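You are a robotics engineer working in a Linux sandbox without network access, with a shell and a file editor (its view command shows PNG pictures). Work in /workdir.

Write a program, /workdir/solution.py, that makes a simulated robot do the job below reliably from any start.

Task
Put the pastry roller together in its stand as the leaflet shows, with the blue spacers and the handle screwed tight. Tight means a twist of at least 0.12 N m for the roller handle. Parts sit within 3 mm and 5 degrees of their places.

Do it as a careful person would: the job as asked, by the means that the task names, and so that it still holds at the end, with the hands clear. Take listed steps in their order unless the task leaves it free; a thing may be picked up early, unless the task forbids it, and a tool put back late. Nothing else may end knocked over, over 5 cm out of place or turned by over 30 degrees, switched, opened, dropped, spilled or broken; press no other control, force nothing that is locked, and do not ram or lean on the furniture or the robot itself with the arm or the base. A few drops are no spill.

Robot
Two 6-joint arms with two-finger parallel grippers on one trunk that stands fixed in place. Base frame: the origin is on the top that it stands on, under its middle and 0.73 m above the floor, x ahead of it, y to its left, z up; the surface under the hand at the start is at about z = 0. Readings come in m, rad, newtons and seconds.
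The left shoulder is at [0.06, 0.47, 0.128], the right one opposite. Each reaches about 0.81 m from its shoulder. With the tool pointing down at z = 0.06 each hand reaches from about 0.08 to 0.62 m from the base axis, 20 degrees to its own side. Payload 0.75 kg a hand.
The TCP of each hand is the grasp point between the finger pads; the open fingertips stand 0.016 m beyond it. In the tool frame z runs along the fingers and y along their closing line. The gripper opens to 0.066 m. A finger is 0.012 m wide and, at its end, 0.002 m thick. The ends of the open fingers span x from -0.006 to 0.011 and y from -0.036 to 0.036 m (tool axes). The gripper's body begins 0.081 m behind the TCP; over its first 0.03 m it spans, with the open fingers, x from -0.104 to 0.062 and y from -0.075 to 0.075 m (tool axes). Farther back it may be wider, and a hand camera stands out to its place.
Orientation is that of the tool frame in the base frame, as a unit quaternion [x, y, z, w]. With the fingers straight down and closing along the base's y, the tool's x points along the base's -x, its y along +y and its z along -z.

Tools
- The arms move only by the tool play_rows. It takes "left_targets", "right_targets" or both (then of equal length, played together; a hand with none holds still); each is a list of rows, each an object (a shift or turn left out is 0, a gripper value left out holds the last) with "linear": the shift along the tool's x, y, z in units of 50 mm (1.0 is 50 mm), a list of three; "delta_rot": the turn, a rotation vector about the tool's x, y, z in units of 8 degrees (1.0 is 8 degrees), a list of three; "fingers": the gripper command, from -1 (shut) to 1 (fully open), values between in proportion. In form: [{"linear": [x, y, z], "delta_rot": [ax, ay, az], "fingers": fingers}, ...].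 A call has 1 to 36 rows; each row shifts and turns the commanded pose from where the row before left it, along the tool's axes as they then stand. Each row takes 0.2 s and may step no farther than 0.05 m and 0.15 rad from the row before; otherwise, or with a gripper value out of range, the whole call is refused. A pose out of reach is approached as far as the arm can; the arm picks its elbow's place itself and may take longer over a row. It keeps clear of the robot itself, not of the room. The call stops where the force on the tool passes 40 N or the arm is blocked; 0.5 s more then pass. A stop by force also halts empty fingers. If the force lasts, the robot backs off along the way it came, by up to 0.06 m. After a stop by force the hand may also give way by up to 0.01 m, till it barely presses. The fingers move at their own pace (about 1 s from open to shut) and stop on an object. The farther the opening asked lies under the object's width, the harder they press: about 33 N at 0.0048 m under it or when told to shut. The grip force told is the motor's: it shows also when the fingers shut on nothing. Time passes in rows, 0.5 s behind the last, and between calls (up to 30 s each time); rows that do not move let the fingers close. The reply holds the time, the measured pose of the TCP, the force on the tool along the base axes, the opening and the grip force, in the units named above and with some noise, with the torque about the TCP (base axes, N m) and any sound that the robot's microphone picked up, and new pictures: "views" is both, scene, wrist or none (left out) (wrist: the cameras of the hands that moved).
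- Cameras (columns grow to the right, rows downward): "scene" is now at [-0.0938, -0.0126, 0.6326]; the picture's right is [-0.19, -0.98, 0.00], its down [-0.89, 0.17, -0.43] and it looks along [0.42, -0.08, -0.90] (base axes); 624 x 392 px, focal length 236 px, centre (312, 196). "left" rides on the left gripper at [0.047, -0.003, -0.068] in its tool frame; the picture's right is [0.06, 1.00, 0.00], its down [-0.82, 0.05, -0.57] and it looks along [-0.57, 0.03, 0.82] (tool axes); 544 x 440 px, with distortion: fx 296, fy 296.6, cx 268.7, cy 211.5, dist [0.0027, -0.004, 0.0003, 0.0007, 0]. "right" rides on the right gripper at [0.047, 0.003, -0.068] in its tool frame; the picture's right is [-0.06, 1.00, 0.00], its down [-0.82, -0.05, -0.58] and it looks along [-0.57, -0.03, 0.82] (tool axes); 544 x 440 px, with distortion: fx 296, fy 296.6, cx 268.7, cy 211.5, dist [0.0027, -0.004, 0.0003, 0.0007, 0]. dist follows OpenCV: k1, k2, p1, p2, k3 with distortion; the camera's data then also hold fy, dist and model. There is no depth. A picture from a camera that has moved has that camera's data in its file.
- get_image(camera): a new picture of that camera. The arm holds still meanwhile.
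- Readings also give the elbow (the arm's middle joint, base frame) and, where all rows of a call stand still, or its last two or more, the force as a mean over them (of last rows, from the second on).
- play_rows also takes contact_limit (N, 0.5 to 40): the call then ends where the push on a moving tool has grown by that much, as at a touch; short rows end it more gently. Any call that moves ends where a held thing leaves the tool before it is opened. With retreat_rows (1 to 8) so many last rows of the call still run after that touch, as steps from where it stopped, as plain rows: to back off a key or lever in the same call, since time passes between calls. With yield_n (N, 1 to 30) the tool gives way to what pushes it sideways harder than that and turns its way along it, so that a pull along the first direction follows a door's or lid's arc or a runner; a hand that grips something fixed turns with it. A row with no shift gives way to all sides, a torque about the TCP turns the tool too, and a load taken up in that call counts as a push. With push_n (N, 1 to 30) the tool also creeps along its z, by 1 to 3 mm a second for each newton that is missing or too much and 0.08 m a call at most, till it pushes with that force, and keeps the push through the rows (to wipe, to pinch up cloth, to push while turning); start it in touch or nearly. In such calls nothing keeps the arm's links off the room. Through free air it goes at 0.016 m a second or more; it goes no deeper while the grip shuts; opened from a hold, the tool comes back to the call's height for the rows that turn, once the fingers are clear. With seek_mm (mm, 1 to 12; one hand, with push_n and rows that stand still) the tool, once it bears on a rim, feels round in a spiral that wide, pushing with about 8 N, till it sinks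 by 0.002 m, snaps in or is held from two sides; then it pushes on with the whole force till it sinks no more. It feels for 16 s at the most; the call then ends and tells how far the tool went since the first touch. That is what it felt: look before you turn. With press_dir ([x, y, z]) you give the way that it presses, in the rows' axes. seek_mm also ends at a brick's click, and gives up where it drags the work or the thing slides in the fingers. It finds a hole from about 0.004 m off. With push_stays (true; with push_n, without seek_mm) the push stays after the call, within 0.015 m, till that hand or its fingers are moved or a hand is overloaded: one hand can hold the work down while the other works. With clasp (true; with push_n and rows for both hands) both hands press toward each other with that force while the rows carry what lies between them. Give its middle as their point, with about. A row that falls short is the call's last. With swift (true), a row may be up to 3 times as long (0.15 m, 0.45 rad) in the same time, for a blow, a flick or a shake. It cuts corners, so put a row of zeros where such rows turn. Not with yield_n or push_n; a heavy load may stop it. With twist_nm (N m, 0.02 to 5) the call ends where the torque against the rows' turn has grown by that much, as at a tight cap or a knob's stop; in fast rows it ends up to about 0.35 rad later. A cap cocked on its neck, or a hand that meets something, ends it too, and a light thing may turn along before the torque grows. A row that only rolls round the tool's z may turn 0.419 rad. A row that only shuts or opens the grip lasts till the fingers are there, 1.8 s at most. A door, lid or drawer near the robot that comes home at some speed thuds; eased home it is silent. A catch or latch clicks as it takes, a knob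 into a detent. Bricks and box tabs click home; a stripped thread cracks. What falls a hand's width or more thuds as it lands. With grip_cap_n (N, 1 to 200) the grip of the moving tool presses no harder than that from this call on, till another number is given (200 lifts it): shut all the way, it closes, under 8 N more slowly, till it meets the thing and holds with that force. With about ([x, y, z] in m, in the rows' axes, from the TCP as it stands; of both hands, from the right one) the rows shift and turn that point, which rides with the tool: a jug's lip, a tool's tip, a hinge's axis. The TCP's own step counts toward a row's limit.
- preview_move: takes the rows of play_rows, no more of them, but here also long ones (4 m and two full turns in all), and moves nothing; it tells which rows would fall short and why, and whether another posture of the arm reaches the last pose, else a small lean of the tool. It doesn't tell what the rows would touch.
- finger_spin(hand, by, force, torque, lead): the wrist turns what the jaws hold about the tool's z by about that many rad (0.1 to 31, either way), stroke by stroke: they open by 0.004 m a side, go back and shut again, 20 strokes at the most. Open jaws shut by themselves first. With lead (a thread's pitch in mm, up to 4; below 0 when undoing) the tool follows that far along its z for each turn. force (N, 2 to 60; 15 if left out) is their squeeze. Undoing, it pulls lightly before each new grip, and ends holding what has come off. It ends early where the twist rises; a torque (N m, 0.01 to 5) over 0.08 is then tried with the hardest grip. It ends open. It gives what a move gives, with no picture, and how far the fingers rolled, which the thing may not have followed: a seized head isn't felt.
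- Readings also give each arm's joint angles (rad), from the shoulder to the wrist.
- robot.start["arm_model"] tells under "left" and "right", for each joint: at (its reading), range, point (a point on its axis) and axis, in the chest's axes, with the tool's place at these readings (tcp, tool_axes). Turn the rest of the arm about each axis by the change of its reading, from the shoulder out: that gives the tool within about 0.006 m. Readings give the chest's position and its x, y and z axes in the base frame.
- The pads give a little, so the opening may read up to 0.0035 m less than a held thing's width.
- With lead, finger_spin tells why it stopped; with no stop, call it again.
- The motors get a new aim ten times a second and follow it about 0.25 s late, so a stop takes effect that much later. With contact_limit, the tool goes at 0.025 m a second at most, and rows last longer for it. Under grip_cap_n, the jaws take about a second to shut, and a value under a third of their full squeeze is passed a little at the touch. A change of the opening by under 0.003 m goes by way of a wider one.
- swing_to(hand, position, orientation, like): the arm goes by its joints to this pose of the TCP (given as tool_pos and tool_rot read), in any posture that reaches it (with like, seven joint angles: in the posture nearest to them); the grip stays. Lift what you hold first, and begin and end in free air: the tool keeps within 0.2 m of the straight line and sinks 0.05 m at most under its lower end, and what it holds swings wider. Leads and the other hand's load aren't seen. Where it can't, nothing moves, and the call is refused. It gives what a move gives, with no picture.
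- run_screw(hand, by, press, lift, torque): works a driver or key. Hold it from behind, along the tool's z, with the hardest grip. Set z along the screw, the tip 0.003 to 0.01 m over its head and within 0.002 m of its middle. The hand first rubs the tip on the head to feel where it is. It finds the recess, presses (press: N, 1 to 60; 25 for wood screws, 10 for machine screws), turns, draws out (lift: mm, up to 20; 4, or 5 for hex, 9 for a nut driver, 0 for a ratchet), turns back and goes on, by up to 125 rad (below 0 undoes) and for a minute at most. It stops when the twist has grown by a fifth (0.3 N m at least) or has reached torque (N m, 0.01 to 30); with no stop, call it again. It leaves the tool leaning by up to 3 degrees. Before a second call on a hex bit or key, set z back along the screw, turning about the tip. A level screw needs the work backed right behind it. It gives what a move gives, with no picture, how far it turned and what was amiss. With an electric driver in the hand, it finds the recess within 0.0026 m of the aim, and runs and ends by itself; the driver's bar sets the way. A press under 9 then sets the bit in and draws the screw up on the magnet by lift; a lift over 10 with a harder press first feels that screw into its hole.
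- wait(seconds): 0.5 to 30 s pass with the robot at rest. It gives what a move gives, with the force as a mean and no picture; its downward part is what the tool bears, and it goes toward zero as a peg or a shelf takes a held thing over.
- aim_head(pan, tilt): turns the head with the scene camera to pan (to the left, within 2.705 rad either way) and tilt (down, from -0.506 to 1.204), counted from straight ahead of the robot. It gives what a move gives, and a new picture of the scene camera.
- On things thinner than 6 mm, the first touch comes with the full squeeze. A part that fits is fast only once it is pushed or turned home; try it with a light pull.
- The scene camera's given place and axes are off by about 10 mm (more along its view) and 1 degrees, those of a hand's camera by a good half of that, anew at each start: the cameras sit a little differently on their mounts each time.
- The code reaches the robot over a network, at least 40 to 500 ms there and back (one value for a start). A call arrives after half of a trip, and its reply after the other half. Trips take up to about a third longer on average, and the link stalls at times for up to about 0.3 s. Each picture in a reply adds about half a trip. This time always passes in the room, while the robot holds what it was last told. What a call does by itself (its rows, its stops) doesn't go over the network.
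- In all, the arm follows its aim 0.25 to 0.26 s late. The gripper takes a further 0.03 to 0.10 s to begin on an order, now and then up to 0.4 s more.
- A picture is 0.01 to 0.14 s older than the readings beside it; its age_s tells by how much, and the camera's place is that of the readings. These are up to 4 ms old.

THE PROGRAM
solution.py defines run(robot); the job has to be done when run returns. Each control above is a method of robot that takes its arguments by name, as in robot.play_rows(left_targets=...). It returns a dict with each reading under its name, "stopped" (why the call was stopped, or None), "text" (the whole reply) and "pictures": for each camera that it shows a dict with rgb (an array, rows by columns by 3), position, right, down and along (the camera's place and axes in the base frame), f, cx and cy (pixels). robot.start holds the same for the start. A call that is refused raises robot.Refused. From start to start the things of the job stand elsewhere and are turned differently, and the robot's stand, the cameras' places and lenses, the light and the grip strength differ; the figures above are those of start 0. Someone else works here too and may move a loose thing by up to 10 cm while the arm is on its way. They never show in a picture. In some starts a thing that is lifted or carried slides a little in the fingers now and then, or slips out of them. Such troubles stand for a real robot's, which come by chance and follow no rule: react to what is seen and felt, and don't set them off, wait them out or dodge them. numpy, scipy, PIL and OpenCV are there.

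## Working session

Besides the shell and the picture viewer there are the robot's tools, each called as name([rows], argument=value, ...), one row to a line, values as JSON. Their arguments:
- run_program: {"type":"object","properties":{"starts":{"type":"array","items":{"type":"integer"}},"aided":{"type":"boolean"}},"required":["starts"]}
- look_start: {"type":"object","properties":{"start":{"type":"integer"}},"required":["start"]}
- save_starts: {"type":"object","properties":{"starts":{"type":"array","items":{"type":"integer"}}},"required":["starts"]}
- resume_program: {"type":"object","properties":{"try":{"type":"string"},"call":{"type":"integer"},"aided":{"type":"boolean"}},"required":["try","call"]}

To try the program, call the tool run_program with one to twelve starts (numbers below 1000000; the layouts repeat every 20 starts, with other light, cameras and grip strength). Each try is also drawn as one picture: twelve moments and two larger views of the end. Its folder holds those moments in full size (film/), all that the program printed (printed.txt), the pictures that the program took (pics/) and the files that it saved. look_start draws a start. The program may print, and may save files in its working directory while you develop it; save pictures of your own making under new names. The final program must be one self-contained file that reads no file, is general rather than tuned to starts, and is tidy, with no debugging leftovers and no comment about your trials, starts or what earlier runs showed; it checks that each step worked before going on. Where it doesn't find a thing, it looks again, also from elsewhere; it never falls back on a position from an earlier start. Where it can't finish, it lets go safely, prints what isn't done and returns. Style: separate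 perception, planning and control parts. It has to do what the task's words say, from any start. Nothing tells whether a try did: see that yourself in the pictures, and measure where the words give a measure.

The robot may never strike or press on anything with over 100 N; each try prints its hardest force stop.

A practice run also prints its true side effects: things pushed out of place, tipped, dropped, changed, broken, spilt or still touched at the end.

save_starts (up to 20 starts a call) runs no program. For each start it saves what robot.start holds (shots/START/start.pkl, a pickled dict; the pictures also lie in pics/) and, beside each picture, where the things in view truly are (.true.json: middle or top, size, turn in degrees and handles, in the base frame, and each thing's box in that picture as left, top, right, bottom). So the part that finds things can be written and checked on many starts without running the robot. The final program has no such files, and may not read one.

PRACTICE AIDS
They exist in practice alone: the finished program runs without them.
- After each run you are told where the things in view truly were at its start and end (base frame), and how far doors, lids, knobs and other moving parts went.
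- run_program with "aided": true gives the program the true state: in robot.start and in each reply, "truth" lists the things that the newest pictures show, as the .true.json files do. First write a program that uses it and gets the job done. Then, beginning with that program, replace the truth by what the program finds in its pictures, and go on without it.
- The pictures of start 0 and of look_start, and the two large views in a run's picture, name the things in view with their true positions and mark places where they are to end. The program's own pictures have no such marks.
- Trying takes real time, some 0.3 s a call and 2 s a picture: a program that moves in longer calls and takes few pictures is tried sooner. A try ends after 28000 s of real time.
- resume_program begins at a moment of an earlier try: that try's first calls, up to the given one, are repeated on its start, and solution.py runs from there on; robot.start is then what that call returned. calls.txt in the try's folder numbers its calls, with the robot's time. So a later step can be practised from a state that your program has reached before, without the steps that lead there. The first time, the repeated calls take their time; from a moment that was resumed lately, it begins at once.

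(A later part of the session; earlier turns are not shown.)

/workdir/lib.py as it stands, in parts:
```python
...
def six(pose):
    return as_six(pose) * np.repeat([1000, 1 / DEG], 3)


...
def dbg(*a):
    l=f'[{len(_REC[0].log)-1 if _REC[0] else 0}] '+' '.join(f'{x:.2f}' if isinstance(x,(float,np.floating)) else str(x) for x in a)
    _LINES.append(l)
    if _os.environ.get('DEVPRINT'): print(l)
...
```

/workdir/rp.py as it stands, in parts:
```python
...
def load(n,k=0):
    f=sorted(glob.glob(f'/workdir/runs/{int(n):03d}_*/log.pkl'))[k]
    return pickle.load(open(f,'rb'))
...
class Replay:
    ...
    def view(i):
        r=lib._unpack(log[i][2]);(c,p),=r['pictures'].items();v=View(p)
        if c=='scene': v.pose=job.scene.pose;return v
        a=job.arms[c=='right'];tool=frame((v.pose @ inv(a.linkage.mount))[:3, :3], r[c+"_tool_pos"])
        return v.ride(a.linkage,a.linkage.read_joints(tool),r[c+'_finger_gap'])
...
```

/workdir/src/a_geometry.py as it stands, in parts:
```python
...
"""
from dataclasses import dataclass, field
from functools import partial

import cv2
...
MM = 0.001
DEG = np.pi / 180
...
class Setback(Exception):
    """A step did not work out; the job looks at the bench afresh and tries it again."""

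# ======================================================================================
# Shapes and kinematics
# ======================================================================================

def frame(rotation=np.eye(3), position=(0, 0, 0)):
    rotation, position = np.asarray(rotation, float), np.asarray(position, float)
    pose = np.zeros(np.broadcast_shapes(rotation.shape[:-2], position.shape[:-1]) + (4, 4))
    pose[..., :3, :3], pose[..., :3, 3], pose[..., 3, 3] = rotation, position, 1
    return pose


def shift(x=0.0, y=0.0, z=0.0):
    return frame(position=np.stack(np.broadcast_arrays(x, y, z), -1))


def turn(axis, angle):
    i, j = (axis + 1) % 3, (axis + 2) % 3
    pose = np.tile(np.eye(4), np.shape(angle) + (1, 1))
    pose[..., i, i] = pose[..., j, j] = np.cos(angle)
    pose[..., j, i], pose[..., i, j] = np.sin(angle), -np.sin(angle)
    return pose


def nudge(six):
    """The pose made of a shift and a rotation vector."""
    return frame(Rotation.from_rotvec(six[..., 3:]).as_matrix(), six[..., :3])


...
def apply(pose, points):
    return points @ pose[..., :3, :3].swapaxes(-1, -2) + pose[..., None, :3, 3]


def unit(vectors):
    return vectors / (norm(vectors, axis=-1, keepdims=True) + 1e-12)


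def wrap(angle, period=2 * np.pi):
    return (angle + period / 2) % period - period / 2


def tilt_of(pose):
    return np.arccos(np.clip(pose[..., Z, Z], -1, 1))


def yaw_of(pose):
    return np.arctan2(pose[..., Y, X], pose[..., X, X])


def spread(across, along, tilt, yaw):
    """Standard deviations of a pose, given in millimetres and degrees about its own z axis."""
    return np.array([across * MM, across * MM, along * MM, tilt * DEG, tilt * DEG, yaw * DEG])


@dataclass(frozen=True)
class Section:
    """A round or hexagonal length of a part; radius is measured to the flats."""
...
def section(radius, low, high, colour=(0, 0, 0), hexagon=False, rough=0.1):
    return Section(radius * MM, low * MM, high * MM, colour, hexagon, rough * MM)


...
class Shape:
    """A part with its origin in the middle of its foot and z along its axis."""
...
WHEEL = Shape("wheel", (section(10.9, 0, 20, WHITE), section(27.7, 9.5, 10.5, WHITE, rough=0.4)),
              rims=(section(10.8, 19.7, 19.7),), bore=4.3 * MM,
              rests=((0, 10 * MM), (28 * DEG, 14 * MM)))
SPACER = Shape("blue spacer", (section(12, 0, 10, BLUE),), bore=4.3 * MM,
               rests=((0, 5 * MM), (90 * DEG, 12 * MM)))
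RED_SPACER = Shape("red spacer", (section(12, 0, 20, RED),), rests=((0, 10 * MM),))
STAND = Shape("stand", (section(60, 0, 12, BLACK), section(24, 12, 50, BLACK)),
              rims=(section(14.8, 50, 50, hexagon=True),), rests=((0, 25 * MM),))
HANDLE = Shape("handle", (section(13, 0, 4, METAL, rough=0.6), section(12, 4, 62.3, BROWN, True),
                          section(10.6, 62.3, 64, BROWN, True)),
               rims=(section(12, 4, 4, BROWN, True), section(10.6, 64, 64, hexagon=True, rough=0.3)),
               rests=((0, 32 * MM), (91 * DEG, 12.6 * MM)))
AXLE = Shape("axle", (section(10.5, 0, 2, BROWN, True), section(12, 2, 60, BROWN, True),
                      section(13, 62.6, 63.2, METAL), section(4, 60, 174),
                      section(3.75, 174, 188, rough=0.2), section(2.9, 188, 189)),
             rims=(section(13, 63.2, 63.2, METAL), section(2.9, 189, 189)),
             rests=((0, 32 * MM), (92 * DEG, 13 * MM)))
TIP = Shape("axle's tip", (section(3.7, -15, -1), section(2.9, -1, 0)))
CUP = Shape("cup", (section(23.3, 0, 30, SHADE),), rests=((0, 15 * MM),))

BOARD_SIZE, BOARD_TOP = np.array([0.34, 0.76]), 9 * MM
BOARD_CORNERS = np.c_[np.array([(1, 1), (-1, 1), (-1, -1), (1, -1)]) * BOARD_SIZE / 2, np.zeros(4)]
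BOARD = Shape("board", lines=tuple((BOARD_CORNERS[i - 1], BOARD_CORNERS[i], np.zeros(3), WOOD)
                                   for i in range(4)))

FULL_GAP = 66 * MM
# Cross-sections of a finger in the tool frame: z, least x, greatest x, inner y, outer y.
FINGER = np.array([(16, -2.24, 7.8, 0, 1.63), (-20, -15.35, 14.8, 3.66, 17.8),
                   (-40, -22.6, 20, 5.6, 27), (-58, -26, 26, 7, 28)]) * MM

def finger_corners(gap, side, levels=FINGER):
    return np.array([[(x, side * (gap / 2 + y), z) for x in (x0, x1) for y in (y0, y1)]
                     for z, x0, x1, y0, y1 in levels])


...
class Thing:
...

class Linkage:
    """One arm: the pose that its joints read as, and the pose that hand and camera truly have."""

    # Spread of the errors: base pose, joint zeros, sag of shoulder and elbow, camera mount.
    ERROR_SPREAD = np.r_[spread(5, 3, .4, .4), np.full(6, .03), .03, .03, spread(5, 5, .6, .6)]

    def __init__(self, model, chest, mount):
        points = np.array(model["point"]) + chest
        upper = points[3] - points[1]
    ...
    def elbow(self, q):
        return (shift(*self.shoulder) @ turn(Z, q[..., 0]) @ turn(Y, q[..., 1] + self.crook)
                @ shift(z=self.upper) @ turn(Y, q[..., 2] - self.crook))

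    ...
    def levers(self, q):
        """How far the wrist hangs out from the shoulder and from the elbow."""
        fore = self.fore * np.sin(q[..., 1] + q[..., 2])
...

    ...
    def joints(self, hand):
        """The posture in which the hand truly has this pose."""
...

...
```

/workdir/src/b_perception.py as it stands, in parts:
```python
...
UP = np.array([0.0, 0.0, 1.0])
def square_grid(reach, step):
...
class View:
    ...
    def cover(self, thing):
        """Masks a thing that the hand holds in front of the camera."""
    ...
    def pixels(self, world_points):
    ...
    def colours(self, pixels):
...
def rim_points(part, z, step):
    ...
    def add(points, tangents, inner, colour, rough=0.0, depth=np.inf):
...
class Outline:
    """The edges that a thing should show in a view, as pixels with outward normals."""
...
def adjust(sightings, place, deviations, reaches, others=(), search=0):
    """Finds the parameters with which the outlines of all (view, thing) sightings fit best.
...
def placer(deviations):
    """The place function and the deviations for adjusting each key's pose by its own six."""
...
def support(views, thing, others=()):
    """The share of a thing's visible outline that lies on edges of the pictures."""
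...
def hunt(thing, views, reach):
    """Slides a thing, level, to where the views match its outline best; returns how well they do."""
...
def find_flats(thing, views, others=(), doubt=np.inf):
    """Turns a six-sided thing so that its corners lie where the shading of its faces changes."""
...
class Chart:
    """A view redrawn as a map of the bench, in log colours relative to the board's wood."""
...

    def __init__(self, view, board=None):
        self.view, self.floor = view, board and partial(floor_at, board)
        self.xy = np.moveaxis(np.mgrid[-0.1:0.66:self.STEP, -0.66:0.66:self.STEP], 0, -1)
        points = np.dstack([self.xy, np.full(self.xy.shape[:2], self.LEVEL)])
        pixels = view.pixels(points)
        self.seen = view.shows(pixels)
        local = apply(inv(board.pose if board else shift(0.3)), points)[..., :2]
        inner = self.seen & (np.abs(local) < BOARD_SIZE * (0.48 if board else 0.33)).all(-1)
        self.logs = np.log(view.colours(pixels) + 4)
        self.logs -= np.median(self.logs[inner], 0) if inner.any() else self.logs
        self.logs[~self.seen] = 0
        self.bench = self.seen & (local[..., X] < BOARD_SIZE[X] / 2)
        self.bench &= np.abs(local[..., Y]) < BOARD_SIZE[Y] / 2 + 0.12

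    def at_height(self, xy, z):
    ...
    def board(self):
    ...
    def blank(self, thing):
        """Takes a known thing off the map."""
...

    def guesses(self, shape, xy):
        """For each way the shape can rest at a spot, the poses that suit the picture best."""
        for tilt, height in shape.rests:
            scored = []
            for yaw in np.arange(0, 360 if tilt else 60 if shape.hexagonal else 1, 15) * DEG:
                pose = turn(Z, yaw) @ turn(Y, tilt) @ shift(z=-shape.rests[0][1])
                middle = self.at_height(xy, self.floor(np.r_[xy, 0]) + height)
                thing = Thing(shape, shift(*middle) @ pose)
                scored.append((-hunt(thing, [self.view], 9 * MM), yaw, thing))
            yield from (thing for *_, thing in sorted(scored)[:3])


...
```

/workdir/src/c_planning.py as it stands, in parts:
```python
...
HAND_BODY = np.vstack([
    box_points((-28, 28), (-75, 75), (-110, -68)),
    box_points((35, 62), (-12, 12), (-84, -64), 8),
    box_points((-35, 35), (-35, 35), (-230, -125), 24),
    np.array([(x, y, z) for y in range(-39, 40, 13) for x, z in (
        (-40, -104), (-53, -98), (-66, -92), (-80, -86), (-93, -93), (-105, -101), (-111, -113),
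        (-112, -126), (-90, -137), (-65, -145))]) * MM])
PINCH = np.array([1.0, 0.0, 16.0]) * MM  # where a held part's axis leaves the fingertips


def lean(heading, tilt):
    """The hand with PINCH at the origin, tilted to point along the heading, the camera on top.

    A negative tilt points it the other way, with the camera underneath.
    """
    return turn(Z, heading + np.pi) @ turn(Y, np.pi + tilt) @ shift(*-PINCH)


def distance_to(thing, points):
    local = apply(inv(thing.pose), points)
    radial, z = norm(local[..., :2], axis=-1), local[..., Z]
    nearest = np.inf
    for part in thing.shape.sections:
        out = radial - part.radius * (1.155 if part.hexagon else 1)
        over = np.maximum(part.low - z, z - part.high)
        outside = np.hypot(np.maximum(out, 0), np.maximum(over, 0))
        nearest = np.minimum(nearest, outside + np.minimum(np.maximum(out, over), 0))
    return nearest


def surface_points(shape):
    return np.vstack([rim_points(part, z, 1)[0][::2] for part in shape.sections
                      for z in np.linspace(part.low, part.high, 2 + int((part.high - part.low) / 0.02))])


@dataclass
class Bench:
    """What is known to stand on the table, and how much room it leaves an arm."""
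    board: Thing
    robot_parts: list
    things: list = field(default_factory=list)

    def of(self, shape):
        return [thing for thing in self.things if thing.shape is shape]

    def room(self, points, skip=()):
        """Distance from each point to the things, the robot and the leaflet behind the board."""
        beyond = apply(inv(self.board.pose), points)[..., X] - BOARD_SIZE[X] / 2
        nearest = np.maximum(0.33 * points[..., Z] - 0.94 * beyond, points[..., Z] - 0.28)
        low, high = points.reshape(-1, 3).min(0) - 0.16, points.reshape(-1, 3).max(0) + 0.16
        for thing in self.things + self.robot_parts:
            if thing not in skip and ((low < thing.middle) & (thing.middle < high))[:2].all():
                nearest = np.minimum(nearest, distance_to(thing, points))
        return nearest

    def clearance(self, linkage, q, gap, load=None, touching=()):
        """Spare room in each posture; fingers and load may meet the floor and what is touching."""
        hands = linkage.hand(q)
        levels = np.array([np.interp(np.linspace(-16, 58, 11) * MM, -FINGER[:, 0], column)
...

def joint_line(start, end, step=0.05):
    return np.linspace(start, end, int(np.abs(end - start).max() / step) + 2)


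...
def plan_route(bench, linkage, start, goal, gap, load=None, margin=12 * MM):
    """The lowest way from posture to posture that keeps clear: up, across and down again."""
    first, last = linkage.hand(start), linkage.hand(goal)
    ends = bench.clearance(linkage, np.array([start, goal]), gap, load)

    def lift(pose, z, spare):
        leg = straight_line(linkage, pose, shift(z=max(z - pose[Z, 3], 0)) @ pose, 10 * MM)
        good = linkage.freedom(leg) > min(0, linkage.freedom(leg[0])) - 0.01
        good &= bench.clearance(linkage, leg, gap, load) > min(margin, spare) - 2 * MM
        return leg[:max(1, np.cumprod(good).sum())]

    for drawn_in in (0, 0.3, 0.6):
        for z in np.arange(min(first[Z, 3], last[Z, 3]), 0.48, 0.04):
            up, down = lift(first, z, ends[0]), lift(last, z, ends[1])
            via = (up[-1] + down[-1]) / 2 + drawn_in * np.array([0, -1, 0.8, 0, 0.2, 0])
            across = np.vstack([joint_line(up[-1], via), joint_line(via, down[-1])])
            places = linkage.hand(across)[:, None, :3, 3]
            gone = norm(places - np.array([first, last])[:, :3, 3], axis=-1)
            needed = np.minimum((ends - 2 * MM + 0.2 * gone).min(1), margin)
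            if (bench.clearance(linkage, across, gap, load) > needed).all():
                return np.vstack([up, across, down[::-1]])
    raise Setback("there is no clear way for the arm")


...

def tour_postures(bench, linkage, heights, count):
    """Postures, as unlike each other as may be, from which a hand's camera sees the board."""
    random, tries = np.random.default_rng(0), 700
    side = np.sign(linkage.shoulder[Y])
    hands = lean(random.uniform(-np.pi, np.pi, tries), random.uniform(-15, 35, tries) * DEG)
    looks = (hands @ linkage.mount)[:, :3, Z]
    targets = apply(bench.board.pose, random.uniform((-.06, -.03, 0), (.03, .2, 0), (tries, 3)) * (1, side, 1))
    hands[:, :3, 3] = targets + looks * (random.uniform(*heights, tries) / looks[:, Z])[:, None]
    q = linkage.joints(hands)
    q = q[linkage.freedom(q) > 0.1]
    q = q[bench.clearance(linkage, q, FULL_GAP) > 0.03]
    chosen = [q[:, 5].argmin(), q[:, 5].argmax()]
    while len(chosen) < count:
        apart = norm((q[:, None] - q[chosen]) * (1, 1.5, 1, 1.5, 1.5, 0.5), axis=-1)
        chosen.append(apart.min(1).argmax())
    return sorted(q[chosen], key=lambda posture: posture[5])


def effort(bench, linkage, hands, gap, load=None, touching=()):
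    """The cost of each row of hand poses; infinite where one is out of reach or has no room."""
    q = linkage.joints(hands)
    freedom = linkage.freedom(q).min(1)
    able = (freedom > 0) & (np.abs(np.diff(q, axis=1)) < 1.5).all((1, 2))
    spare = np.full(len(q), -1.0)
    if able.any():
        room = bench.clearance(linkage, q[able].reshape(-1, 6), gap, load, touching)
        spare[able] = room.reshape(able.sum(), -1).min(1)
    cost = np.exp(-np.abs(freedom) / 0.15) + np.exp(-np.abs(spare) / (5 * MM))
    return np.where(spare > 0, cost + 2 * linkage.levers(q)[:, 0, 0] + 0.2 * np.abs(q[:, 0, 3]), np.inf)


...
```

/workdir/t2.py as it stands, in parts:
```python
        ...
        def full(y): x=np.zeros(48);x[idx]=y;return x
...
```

```bash
cd /workdir && cp -r src src_v1 && python3 - <<'E'
s=open('src/a_geometry.py').read()
s=s.replace('''from dataclasses import dataclass, field
from functools import partial
''','''from contextlib import suppress
from dataclasses import dataclass, field, replace
''')
s=s.replace('''

# ======================================================================================
# Shapes and kinematics''','''

class Stopped(Setback):
    """The robot ended a move by itself: on a force, on a twist, or because the load fell."""


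# ======================================================================================
# Shapes and kinematics''')
s=s.replace('''rests=((0, 15 * MM),))
''','''rests=((0, 15 * MM),))
MAST = Shape("mast", (section(45, 0, 40), section(30, 40, 300)))
ARM_BASE = Shape("arm base", (section(100, 0, 30), section(65, 30, 160)))

# The leaflet's steps: each part, and the height in the stand at which its foot comes to rest.
LEAFLET = [(shape, height * MM) for shape, height in (
    (AXLE, 16), (WHEEL, 80), (SPACER, 100), (WHEEL, 110), (SPACER, 130), (WHEEL, 140), (SPACER, 160),
    (WHEEL, 170), (HANDLE, 196))]
KIT = [shape for shape, _ in LEAFLET] + 3 * [RED_SPACER]
THREAD_TURNS, THREAD_PITCH = 4, 1.25 * MM
''')
s=s.replace('''class Linkage:''','''def distance_to(thing, points):
    local = apply(inv(thing.pose), points)
    radial, z = norm(local[..., :2], axis=-1), local[..., Z]
    nearest = np.inf
    for part in thing.shape.sections:
        out = radial - part.radius * (1.155 if part.hexagon else 1)
        over = np.maximum(part.low - z, z - part.high)
        outside = np.hypot(np.maximum(out, 0), np.maximum(over, 0))
        nearest = np.minimum(nearest, outside + np.minimum(np.maximum(out, over), 0))
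    return nearest


@dataclass
class Bench:
    """What is known to be on the table."""
    board: Thing
    fixed: list  # the robot's own parts and the axle's cup
    stand: Thing = None
    built: list = field(default_factory=list)  # what sits in the stand, from the axle up
    loose: list = field(default_factory=list)

    @property
    def things(self):
        return self.fixed + [self.stand] * bool(self.stand) + self.built + self.loose

    @property
    def entry(self):
        """Where the next part's foot enters: the socket's mouth, or else the axle's tip."""
        host = self.built[0] if self.built else self.stand
        return host.pose @ shift(z=host.shape.height)

    @property
    def seat(self):
        """Where the next part's foot comes to rest."""
        return self.stand.pose @ shift(z=LEAFLET[len(self.built)][1])

    def without(self, thing):
        return replace(self, loose=[other for other in self.loose if other is not thing])

    def move_stand(self, pose):
        for thing in self.built:
            thing.pose = pose @ inv(self.stand.pose) @ thing.pose
        self.stand.pose = pose

    def on_board(self, points):
        return (points - self.board.pose[:3, 3]) @ self.board.pose[:3, :2]

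    def floor(self, points):
        """Height of what a thing would rest on: the table, the board or the stand's plate."""
        height = BOARD_TOP * (np.abs(self.on_board(points)) < BOARD_SIZE / 2).all(-1)
        if self.stand:
            plate = STAND.sections[0]
            height += plate.high * (norm(points[..., :2] - self.stand.pose[:2, 3], axis=-1) < plate.radius)
        return height

    def room(self, points, skip=None):
        """Distance from each point to the things and to the leaflet that leans behind the board."""
        beyond = self.on_board(points)[..., X] - BOARD_SIZE[X] / 2
        nearest = np.maximum(0.33 * points[..., Z] - 0.94 * beyond, points[..., Z] - 0.28)
        low, high = points.reshape(-1, 3).min(0) - 0.16, points.reshape(-1, 3).max(0) + 0.16
        for thing in self.things:
            if thing is not skip and ((low < thing.middle) & (thing.middle < high))[:2].all():
                nearest = np.minimum(nearest, distance_to(thing, points))
        return nearest


class Linkage:''')
open('src/a_geometry.py','w').write(s)

s=open('src/b_perception.py').read()
s=s.replace('''    def __init__(self, view, board=None):
        self.view, self.floor = view, board and partial(floor_at, board)
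''','''    def __init__(self, view, board=None):
        self.view = view
''')
s=s[:s.index('    def guesses(self')]+'''    def guesses(self, shape, xy, floor):
        """For each way the shape can rest at a spot, the poses that suit the picture best."""
        for tilt, height in shape.rests:
            scored = []
            for yaw in np.arange(0, 360 if tilt else 60 if shape.hexagonal else 1, 15) * DEG:
                pose = turn(Z, yaw) @ turn(Y, tilt) @ shift(z=-shape.rests[0][1])
                thing = Thing(shape, shift(*self.at_height(xy, floor + height)) @ pose)
                scored.append((-hunt(thing, [self.view], 9 * MM), yaw, thing))
            yield from (thing for *_, thing in sorted(scored)[:3])


def fit(thing, views, deviations, reaches, others=()):
    """Fits one thing to the views and returns how well they bear it out."""
    adjust([(view, thing) for view in views], *placer({thing: deviations}), reaches, others)
    return support(views, thing, others)


def fit_resting(thing, views, others):
    """Like fit, for a thing at rest. Standing upright is the likelier way to rest and scores more."""
    if not thing.upright:
        return 0.88 * fit(thing, views, spread(3, 6, 6, 0), (5, 3, 2, 2), others)
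    deviations = spread(8, 0.3, 1.5 * (thing.shape is AXLE), 8 * (thing.shape is STAND))
    score = fit(thing, views, deviations, (5, 3, 2), others)
    if thing.shape in (AXLE, HANDLE):
        for _ in range(2):
            find_flats(thing, views, others)
            score = fit(thing, views, spread(1, 0, 0, 0), (3, 2), others)
    return score


def find(wanted, charts, bench):
    """As many of the wanted shapes, all of one colour, as the charts show beside the known things."""
    wanted, found, known = list(wanted), [], bench.things
    for chart in charts:
        if not wanted:
            break
        for thing in known + found:
            chart.blank(thing)
        scored = []
        for spot, (contrast, xy) in enumerate(chart.spots(wanted[0])[:len(wanted) + 1]):
            place = np.r_[xy, 0]
            guesses = [guess for shape in dict.fromkeys(wanted)
                       for guess in chart.guesses(shape, xy, bench.floor(place))]
            views = [other.view for other in charts if Outline(other.view, guesses[0], known).share > 0.6]
            views = sorted(views, key=lambda view: norm(view.pose[:3, 3] - place))[:6] or [chart.view]
            scores = [fit_resting(guess, views, known) for guess in guesses]
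            scored += [(score + 0.3 * contrast, spot, guess)
                       for score, guess in zip(scores, guesses) if score > 0.5]
            dbg(" find", wanted[0].name, xy * 1000, contrast, np.array(scores), len(views))
        taken = set()
        for _, spot, thing in sorted(scored, key=lambda entry: -entry[0]):
            if thing.shape in wanted and spot not in taken:
                wanted.remove(thing.shape)
                taken.add(spot)
                found.append(thing)
    return found


def take_stock(bench, views):
    """Finds the stand and all loose parts afresh."""
    charts = [Chart(view, bench.board) for view in views]
    bench.loose = []
    if bench.built:
        track_stand(bench, views[:1], 0.12)
    else:
        bench.stand = next(iter(find([STAND], charts, replace(bench, stand=None))), None)
    for shapes in ((RED_SPACER,), (SPACER,), (WHEEL,), (AXLE, HANDLE)):
        bench.loose += find([shape for shape in KIT[len(bench.built):] if shape in shapes], charts, bench)
    for t in bench.things[3:]: dbg('stock', t.shape.name, t.middle * 1000, tilt_of(t.pose) / DEG, yaw_of(t.pose) / DEG)


def find_again(bench, thing, view):
    """The loose thing as a close view shows it, where it was or elsewhere; None if it is gone."""
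    rest, same = bench.without(thing), replace(thing)
    hunt(same, [view], 10 * MM)
    guesses = [same] + find([thing.shape], [Chart(view, bench.board)], rest)
    scores = [fit_resting(guess, [view], rest.things) + 0.05 * (guess is same) for guess in guesses]
    dbg('again', thing.shape.name, np.array(scores), [six(inv(thing.pose) @ g.pose) for g in guesses])
    return guesses[np.argmax(scores)] if max(scores) > 0.5 else None


def track_stand(bench, views, reach):
    """Brings the place of the stand, and of all that it carries, up to date."""
    stand = replace(bench.stand)
    views = [view for view in views if Outline(view, stand, bench.built).share > 0.2]
    if views:
        guesses = [stand, replace(stand)]
        hunt(guesses[1], views, reach)
        deviations = spread(3, 0, 0, 0 if bench.built else 2)
        scores = [fit(guess, views, deviations, (4, 2, 2), bench.built) for guess in guesses]
        dbg('stand', np.array(scores), [six(inv(bench.stand.pose) @ g.pose) for g in guesses])
        if max(scores) < 0.4:
            raise Setback("the stand is not where it was")
        bench.move_stand(guesses[np.argmax(scores)].pose)


def find_tip(bench, views):
    """The middle of the axle's tip; where the views do not show it well, its expected place."""
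    tip = Thing(TIP, bench.entry)
    hunt(tip, views, 3 * MM)
    score = fit(tip, views, spread(2, 1, 0, 0), (3, 2, 2))
    dbg('tip', score, (tip.pose - bench.entry)[:3, 3] * 1000)
    return (tip.pose if score > 0.45 else bench.entry)[:3, 3]


def find_load(load, view):
    """Sees how a part sits in the fingers, allowing for its having slid. Masks it in the view."""
    hand = view.pose @ view.linkage.jaws
    pinch, best = hand @ shift(*PINCH), (0, None)
    slips = [(0, 0, 0)] + [(x, z, angle) for x in (0, -4, 4) for z in (-3, 3, 8) for angle in (0, -12, 12)]
    for x, z, angle in slips:
        held, start = Thing(load.shape, None), pinch @ shift(x * MM, 0, z * MM) @ turn(Y, angle * DEG)

        def place(change):
            held.pose = start @ nudge(change) @ shift(*-PINCH) @ load.pose
        adjust([(view, held)], place, np.r_[1.5 * MM, 0.5 * MM, 1.5 * MM, DEG, 2 * DEG, DEG], (8, 5, 3, 2, 2))
        if held.shape is AXLE:
            find_flats(held, [view], doubt=20 * DEG)
        best = max(best, (support([view], held), held), key=lambda pair: pair[0])
        if best[0] > 0.65:
            break
    score, held = best
    dbg('load', score, (x, z, angle), held and six(shift(*-PINCH) @ inv(hand) @ held.pose @ inv(load.pose) @ shift(*PINCH)), 'gap', view.gap * 1000)
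    if score < 0.35:
        raise Setback(f"the {load.shape.name} sits badly in the fingers")
    load.pose = inv(hand) @ held.pose
    view.cover(held)


def blue_share(view, ring):
    """How much of the place of a ring's top face is blue in the picture."""
    face = rim_points(Section(8 * MM, 0, 0), ring.shape.height, MM)[0]
    red, _, blue = view.colours(view.pixels(apply(ring.pose, face))[None])[0].T
    return (blue > 1.5 * red + 5).mean()


def in_place(bench, part, view):
    """Whether the view shows a part where it should sit on the stand."""
    seen = replace(part)
    score = fit(seen, [view], spread(1.5, 1.5, 0, 0), (6, 4, 2, 2), [bench.stand] + bench.built[:1])
    if part.shape.hexagonal:
        find_flats(seen, [view], [bench.stand])
        score = fit(seen, [view], spread(1, 1, 1, 0), (3, 2), [bench.stand])
    dbg('in place', part.shape.name, score, six(inv(part.pose) @ seen.pose), blue_share(view, seen))
    if part.shape.bore and abs(blue_share(view, seen) - (part.shape is SPACER)) > 0.35:
        return False
    return score > 0.4 and norm(seen.middle - part.middle) < 7 * MM


'''
open('src/b_perception.py','w').write(s)

s=open('src/c_planning.py').read()
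a=open('src/a_geometry.py').read()
pin='PINCH = np.array([1.0, 0.0, 16.0]) * MM  # where a held part\'s axis leaves the fingertips\n'
s=s.replace(pin,'')
a=a.replace('FULL_GAP = 66 * MM\n','FULL_GAP = 66 * MM\n'+pin)
open('src/a_geometry.py','w').write(a)
i,j=s.index('def distance_to'),s.index('def surface_points')
s=s[:i]+s[j:]
i,j=s.index('@dataclass\nclass Bench'),s.index('def joint_line')
s=s[:i]+'''def clearance(bench, linkage, q, gap, load=None, taking=None):
    """Spare room in each posture; the fingers may meet the floor and the thing they are taking."""
    hands = linkage.hand(q)
    levels = np.array([np.interp(np.linspace(-16, 58, 11) * MM, -FINGER[:, 0], column)
                       for column in FINGER.T]).T
    tips = np.vstack([finger_corners(gap, side, levels).reshape(-1, 3) for side in (1, -1)])
    if load:
        tips = np.vstack([tips, apply(load.pose, surface_points(load.shape))])
    forearm = apply(linkage.elbow(q), np.linspace(0, linkage.fore, 9)[:, None] * UP)
    spare = np.full(len(q), 0.05)
    for points, margin, over_floor, skip in ((apply(hands, tips), 1 * MM, -3 * MM, taking),
                                             (apply(hands, HAND_BODY), 7 * MM, 7 * MM, None),
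                                             (forearm, 45 * MM, 45 * MM, None)):
        height = points[..., Z] - bench.floor(points) - over_floor
        spare = np.minimum(spare, np.minimum(bench.room(points, skip) - margin, height).min(-1))
    return spare


'''+s[j:]
s=s.replace('bench.clearance(linkage','clearance(bench, linkage')
s=s.replace('''    raise Setback("there is no clear way for the arm")''','''    if margin > 0:
        return plan_route(bench, linkage, start, goal, gap, load, 0)
    raise Setback("there is no clear way for the arm")''')
s=s.replace('''def tour_postures(bench, linkage, heights, count):''','''def tour_postures(bench, linkage, heights, count, random):''').replace('random, tries = np.random.default_rng(0), 700\n    side = np.sign(linkage.shoulder[Y])','tries, side = 700, np.sign(linkage.shoulder[Y])')
s=s[:s.index('def effort')]+'''def drawn_back(hands, share=1.0):
    """The poses from which hands reach in: up and back, in the plane between their fingers."""
    across = hands[..., :3, Y]
    back, up = unit(np.cross(across, UP)), unit(UP - across * across[..., Z:])
    wristward = 0.1 * hands[..., :3, X] - hands[..., :3, Z]
    back *= np.sign((back * wristward).sum(-1, keepdims=True))
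    return frame(position=np.asarray(share)[..., None] * (40 * MM * back + 55 * MM * up)) @ hands


def effort(bench, linkage, hands, gap, taking=None):
    """The cost of each row of hand poses; infinite where one is out of reach or has no room."""
    q = linkage.joints(hands)
    freedom = linkage.freedom(q).min(1)
    able = (freedom > 0) & (np.abs(np.diff(q, axis=1)) < 1.5).all((1, 2))
    spare = np.full(len(q), -1.0)
    if able.any():
        room = clearance(bench, linkage, q[able].reshape(-1, 6), gap, taking=taking)
        spare[able] = room.reshape(able.sum(), -1).min(1)
    cost = np.exp(-np.abs(freedom) / 0.15) + np.exp(-np.abs(spare) / (5 * MM))
    return np.where(spare > 0, cost + 2 * linkage.levers(q)[:, 0, 0] + 0.2 * np.abs(q[:, 0, 3]), np.inf)


@dataclass(frozen=True)
class Hold:
    """How a part is held: how far up, how wide it is there, and the hand's tilts, best first."""
    height: float
    width: float
    tilts: tuple


HOLDS = {WHEEL: Hold(15 * MM, 22 * MM, (29, 20, 38, 10)),
         SPACER: Hold(3.2 * MM, 24 * MM, (29, 20, 38, 10)),
         AXLE: Hold(76 * MM, 8 * MM, (-27, -35)),
         HANDLE: Hold(14 * MM, 24 * MM, (-15, -23, -31, -6))}
LYING_TILTS = (-55, 55, -70, 70, -85, 85)
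TAKING_PLAY, LEAVING_PLAY = 20 * MM, 12 * MM  # how much wider than a part the fingers open
APPROACH = 10 * MM


def grasps(thing, tilt):
    """The poses, in a thing's own frame, in which a hand of this tilt to its axis can take it."""
    headings = np.arange(30, 390, 60 if thing.shape is HANDLE else 15) * DEG
    options = shift(z=HOLDS[thing.shape].height) @ lean(headings, tilt)
    if thing.lying:
        options = shift(z=2 * MM) @ options @ shift(z=3 * MM)
        if thing.shape.bore:
            options = np.concatenate([options, shift(z=thing.shape.height) @ turn(X, np.pi) @ options])
    return options


def plan_grasp(bench, postures, thing, plan_use):
    """The arm's linkage and the grasp that suit both taking a thing and its use, or None.

    postures tells for each linkage how it stands now.
    """
    best, hold = (np.inf, None), HOLDS[thing.shape]
    for rank, tilt in enumerate(LYING_TILTS if thing.lying else hold.tilts):
        options = grasps(thing, tilt * DEG)
        hands = drawn_back(thing.pose @ options[:, None], (0, 0.2, 0.5, 1))
        for linkage, q in postures.items():
            costs = 0.6 * rank + effort(bench, linkage, hands, hold.width + TAKING_PLAY, thing)
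            costs += 0.25 * np.sqrt(np.abs(linkage.joints(hands[:, -1]) - q).max(1))
            for i in np.argsort(costs)[:4 if thing.shape is AXLE else 1]:
                if costs[i] < best[0]:
                    use = plan_use(bench.without(thing), linkage, Thing(thing.shape, inv(options[i])))
                    best = min(best, (costs[i] + use[0], (linkage, options[i])), key=lambda pair: pair[0])
    return best[1]


def right_way_up(load):
    """The load's pose; a ring is alike at both ends, and its foot is the end away from the hand."""
    if load.shape.bore and load.pose[Z, Z] > 0:
        return load.pose @ shift(z=load.shape.height) @ turn(X, np.pi)
    return load.pose


def beside(load):
    """Two shifts of the hand, sideways and level, that show its camera what is under the load."""
    pose = right_way_up(load)
    level = unit(np.cross(pose[:3, Z], (0, 1, 0)))
    sight_normal = np.array([np.cos(18 * DEG), 0, np.sin(18 * DEG)])
    off = (pose[:3, 3] - APPROACH * pose[:3, Z] - CAMERA_PLACE) @ sight_normal
    slope = level @ sight_normal
    along = np.clip(off * slope / (slope ** 2 + 0.02), -30 * MM, 90 * MM)
    return frame(position=along * level + np.array([(0, 45, 0), (0, -45, 0)]) * MM)


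def plan_mounting(bench, linkage, load):
    """Cost and pose of the load at the entry, turned so that the arm can bring it down there."""
    poses = bench.entry @ turn(Z, np.arange(0, 360, 60 if load.shape is AXLE else 10) * DEG)
    depth = min(bench.entry[Z, 3] - bench.seat[Z, 3], 60 * MM)
    hands = poses[:, None] @ shift(z=np.array([APPROACH, -depth])) @ inv(right_way_up(load))
    hands = np.concatenate([hands[:, :1] @ beside(load), hands, drawn_back(hands[:, 1:])], 1)
    costs = effort(bench, linkage, hands, HOLDS[load.shape].width + LEAVING_PLAY)
    return costs.min(), poses[costs.argmin()]


def plan_depth(bench, linkage, load, entry):
    """How far the hand can lead a part down before its own body would meet the axle's tip."""
    depths = np.linspace(0, bench.entry[Z, 3] - bench.seat[Z, 3], 40)
    q = linkage.joints(entry @ shift(z=-depths) @ inv(load.pose))
    clear = clearance(bench, linkage, q, HOLDS[load.shape].width) > 0
    return depths[np.cumprod(clear | (depths < 60 * MM)).sum() - 1]


def plan_standing(bench, linkage, load):
    """Cost and pose of the load upright on a free spot of the board, best where both arms reach."""
    spots = apply(bench.board.pose, np.insert(square_grid(0.12, 0.035) * (1, 2.2), Z, 0, 1))
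    room = bench.room(spots + 10 * MM * UP)
    costs = 3 * norm(spots[:, :2] - (0.2, 0), axis=1) + 3 * np.exp(-(room - 0.03) / 0.02)
    chosen = np.argsort(costs + 10 * (room < 0.035))[:8]
    poses = (frame(position=spots[chosen, None]) @ turn(Z, np.arange(12) * 30 * DEG)).reshape(-1, 4, 4)
    hands = drawn_back(poses[:, None] @ inv(right_way_up(load)), (0, 0.5, 1))
    costs = costs[chosen].repeat(12) + effort(bench, linkage, hands, HOLDS[load.shape].width + LEAVING_PLAY)
    return costs.min(), poses[costs.argmin()]


def spin_posture(linkage, handle, tilt):
    """The posture with the fingers along two flats and the wrist's axis through the handle's."""
    foot = handle.pose[:3, 3]
    inward = np.arctan2(*(linkage.shoulder - foot)[[Y, X]])
    tool = shift(*foot) @ shift(z=13 * MM) @ lean(inward, -tilt) @ shift(PINCH[X])
    q = linkage.joints(tool @ linkage.mount @ nudge(linkage.errors[14:]) @ linkage.jaws)
    q[5] += wrap(yaw_of(linkage.hand(q)) - yaw_of(handle.pose) - 30 * DEG, 60 * DEG)
    return q


def plan_spin(linkages, handle):
    """The linkage that can stand most upright over the handle, and the tilt that it needs."""
    for tilt in np.arange(20) * DEG:
        for linkage in linkages:
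            if linkage.freedom(spin_posture(linkage, handle, tilt)) > 0.1:
                return linkage, tilt
    raise Setback("the stand is too far away to turn the handle")


'''
s=s.replace('''

def lean(''','''CAMERA_PLACE = np.array([47, 0, -68]) * MM


def lean(''',1)
open('src/c_planning.py','w').write(s)
E
sed -n 1,40p src/c_planning.py
```

```text
# ======================================================================================
# Planning
# ======================================================================================

def box_points(xs, ys, zs, step=14):
    axes = [np.linspace(a, b, int(np.ceil((b - a) / step)) + 1) for a, b in (xs, ys, zs)]
    grid = np.stack(np.meshgrid(*axes), -1).reshape(-1, 3)
    return grid[((grid == grid.min(0)) | (grid == grid.max(0))).any(1)] * MM


# The hand without its fingers: slide, camera, wrist, and the housing opposite the camera.
HAND_BODY = np.vstack([
    box_points((-28, 28), (-75, 75), (-110, -68)),
    box_points((35, 62), (-12, 12), (-84, -64), 8),
    box_points((-35, 35), (-35, 35), (-230, -125), 24),
    np.array([(x, y, z) for y in range(-39, 40, 13) for x, z in (
        (-40, -104), (-53, -98), (-66, -92), (-80, -86), (-93, -93), (-105, -101), (-111, -113),
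        (-112, -126), (-90, -137), (-65, -145))]) * MM])
CAMERA_PLACE = np.array([47, 0, -68]) * MM


def lean(heading, tilt):
    """The hand with PINCH at the origin, tilted to point along the heading, the camera on top.

    A negative tilt points it the other way, with the camera underneath.
    """
    return turn(Z, heading + np.pi) @ turn(Y, np.pi + tilt) @ shift(*-PINCH)


def surface_points(shape):
    return np.vstack([rim_points(part, z, 1)[0][::2] for part in shape.sections
                      for z in np.linspace(part.low, part.high, 2 + int((part.high - part.low) / 0.02))])


def clearance(bench, linkage, q, gap, load=None, taking=None):
    """Spare room in each posture; the fingers may meet the floor and the thing they are taking."""
    hands = linkage.hand(q)
    levels = np.array([np.interp(np.linspace(-16, 58, 11) * MM, -FINGER[:, 0], column)
                       for column in FINGER.T]).T
    tips = np.vstack([finger_corners(gap, side, levels).reshape(-1, 3) for side in (1, -1)])
```

```bash
cd /workdir && ls -la . src src_v1 && cat build.sh && wc -l src/* src_v1/*
```

```text
.:
total 264
drwxr-xr-x  9 agent agent  4096 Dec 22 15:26 .
drwxr-xr-x 22 root  root   4096 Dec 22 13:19 ..
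-rw-r--r--  1 agent agent  4576 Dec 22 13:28 base.py
-rwxr-xr-x  1 agent agent   122 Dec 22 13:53 build.sh
-rw-r--r--  1 agent agent  2476 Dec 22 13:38 exp1.py
-rw-r--r--  1 agent agent 68209 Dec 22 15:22 lib.py
-rw-r--r--  1 agent agent   772 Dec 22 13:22 mont.py
-rw-r--r--  1 agent agent   926 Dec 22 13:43 o1.py
-rw-r--r--  1 agent agent   257 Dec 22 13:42 o2.py
-rw-r--r--  1 agent agent  2760 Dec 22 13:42 o3.py
-rw-r--r--  1 agent agent   777 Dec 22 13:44 o4.py
-rw-r--r--  1 agent agent   930 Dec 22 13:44 o5.py
-rw-r--r--  1 agent agent  1839 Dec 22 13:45 o6.py
-rw-r--r--  1 agent agent   279 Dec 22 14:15 o7.py
-rw-r--r--  1 agent agent  1045 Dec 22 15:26 o8.py
drwxr-xr-x  2 agent agent  4096 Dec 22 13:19 pics
-rw-r--r--  1 agent agent  5030 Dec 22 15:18 rp.py
drwxr-xr-x 18 agent agent  4096 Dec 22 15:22 runs
drwxr-xr-x 22 agent agent  4096 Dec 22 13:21 shots
-rw-r--r--  1 agent agent 68209 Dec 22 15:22 solution.py
drwxr-xr-x  2 agent agent  4096 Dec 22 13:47 src
drwxr-xr-x  2 agent agent  4096 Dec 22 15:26 src_v1
drwxr-xr-x  3 agent agent  4096 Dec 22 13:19 start0
-rw-r--r--  1 agent agent  1994 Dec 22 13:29 t1.py
-rw-r--r--  1 agent agent  1920 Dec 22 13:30 t2.py
-rw-r--r--  1 agent agent  3150 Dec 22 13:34 t3.py
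drwxr-xr-x  2 agent agent  4096 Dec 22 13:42 v
-rw-r--r--  1 agent agent  7240 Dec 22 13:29 vis0.py
-rw-r--r--  1 agent agent   856 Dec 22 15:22 x1.py
-rw-r--r--  1 agent agent  1056 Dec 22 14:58 xh.py

src:
total 96
drwxr-xr-x 2 agent agent  4096 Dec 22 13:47 .
drwxr-xr-x 9 agent agent  4096 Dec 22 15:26 ..
-rw-r--r-- 1 agent agent 13963 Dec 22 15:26 a_geometry.py
-rw-r--r-- 1 agent agent 29658 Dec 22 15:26 b_perception.py
-rw-r--r-- 1 agent agent 12329 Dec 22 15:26 c_planning.py
-rw-r--r-- 1 agent agent  7281 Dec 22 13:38 d_control.py
-rw-r--r-- 1 agent agent 10647 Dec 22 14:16 e_job.py
-rw-r--r-- 1 agent agent  2898 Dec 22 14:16 z_dev.py

src_v1:
total 84
drwxr-xr-x 2 agent agent  4096 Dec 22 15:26 .
drwxr-xr-x 9 agent agent  4096 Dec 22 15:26 ..
-rw-r--r-- 1 agent agent 10479 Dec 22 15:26 a_geometry.py
-rw-r--r-- 1 agent agent 24805 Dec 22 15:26 b_perception.py
-rw-r--r-- 1 agent agent 10187 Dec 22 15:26 c_planning.py
-rw-r--r-- 1 agent agent  7281 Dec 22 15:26 d_control.py
-rw-r--r-- 1 agent agent 10647 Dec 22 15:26 e_job.py
-rw-r--r-- 1 agent agent  2898 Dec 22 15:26 z_dev.py
#!/bin/sh
cd /workdir; cat src/[a-e]_*.py "$@" src/z_dev.py > solution.py; cp solution.py lib.py; python3 -c "import lib"
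   338 src/a_geometry.py
   580 src/b_perception.py
   247 src/c_planning.py
   146 src/d_control.py
   222 src/e_job.py
    63 src/z_dev.py
   258 src_v1/a_geometry.py
   482 src_v1/b_perception.py
   211 src_v1/c_planning.py
   146 src_v1/d_control.py
   222 src_v1/e_job.py
    63 src_v1/z_dev.py
  2978 total
```

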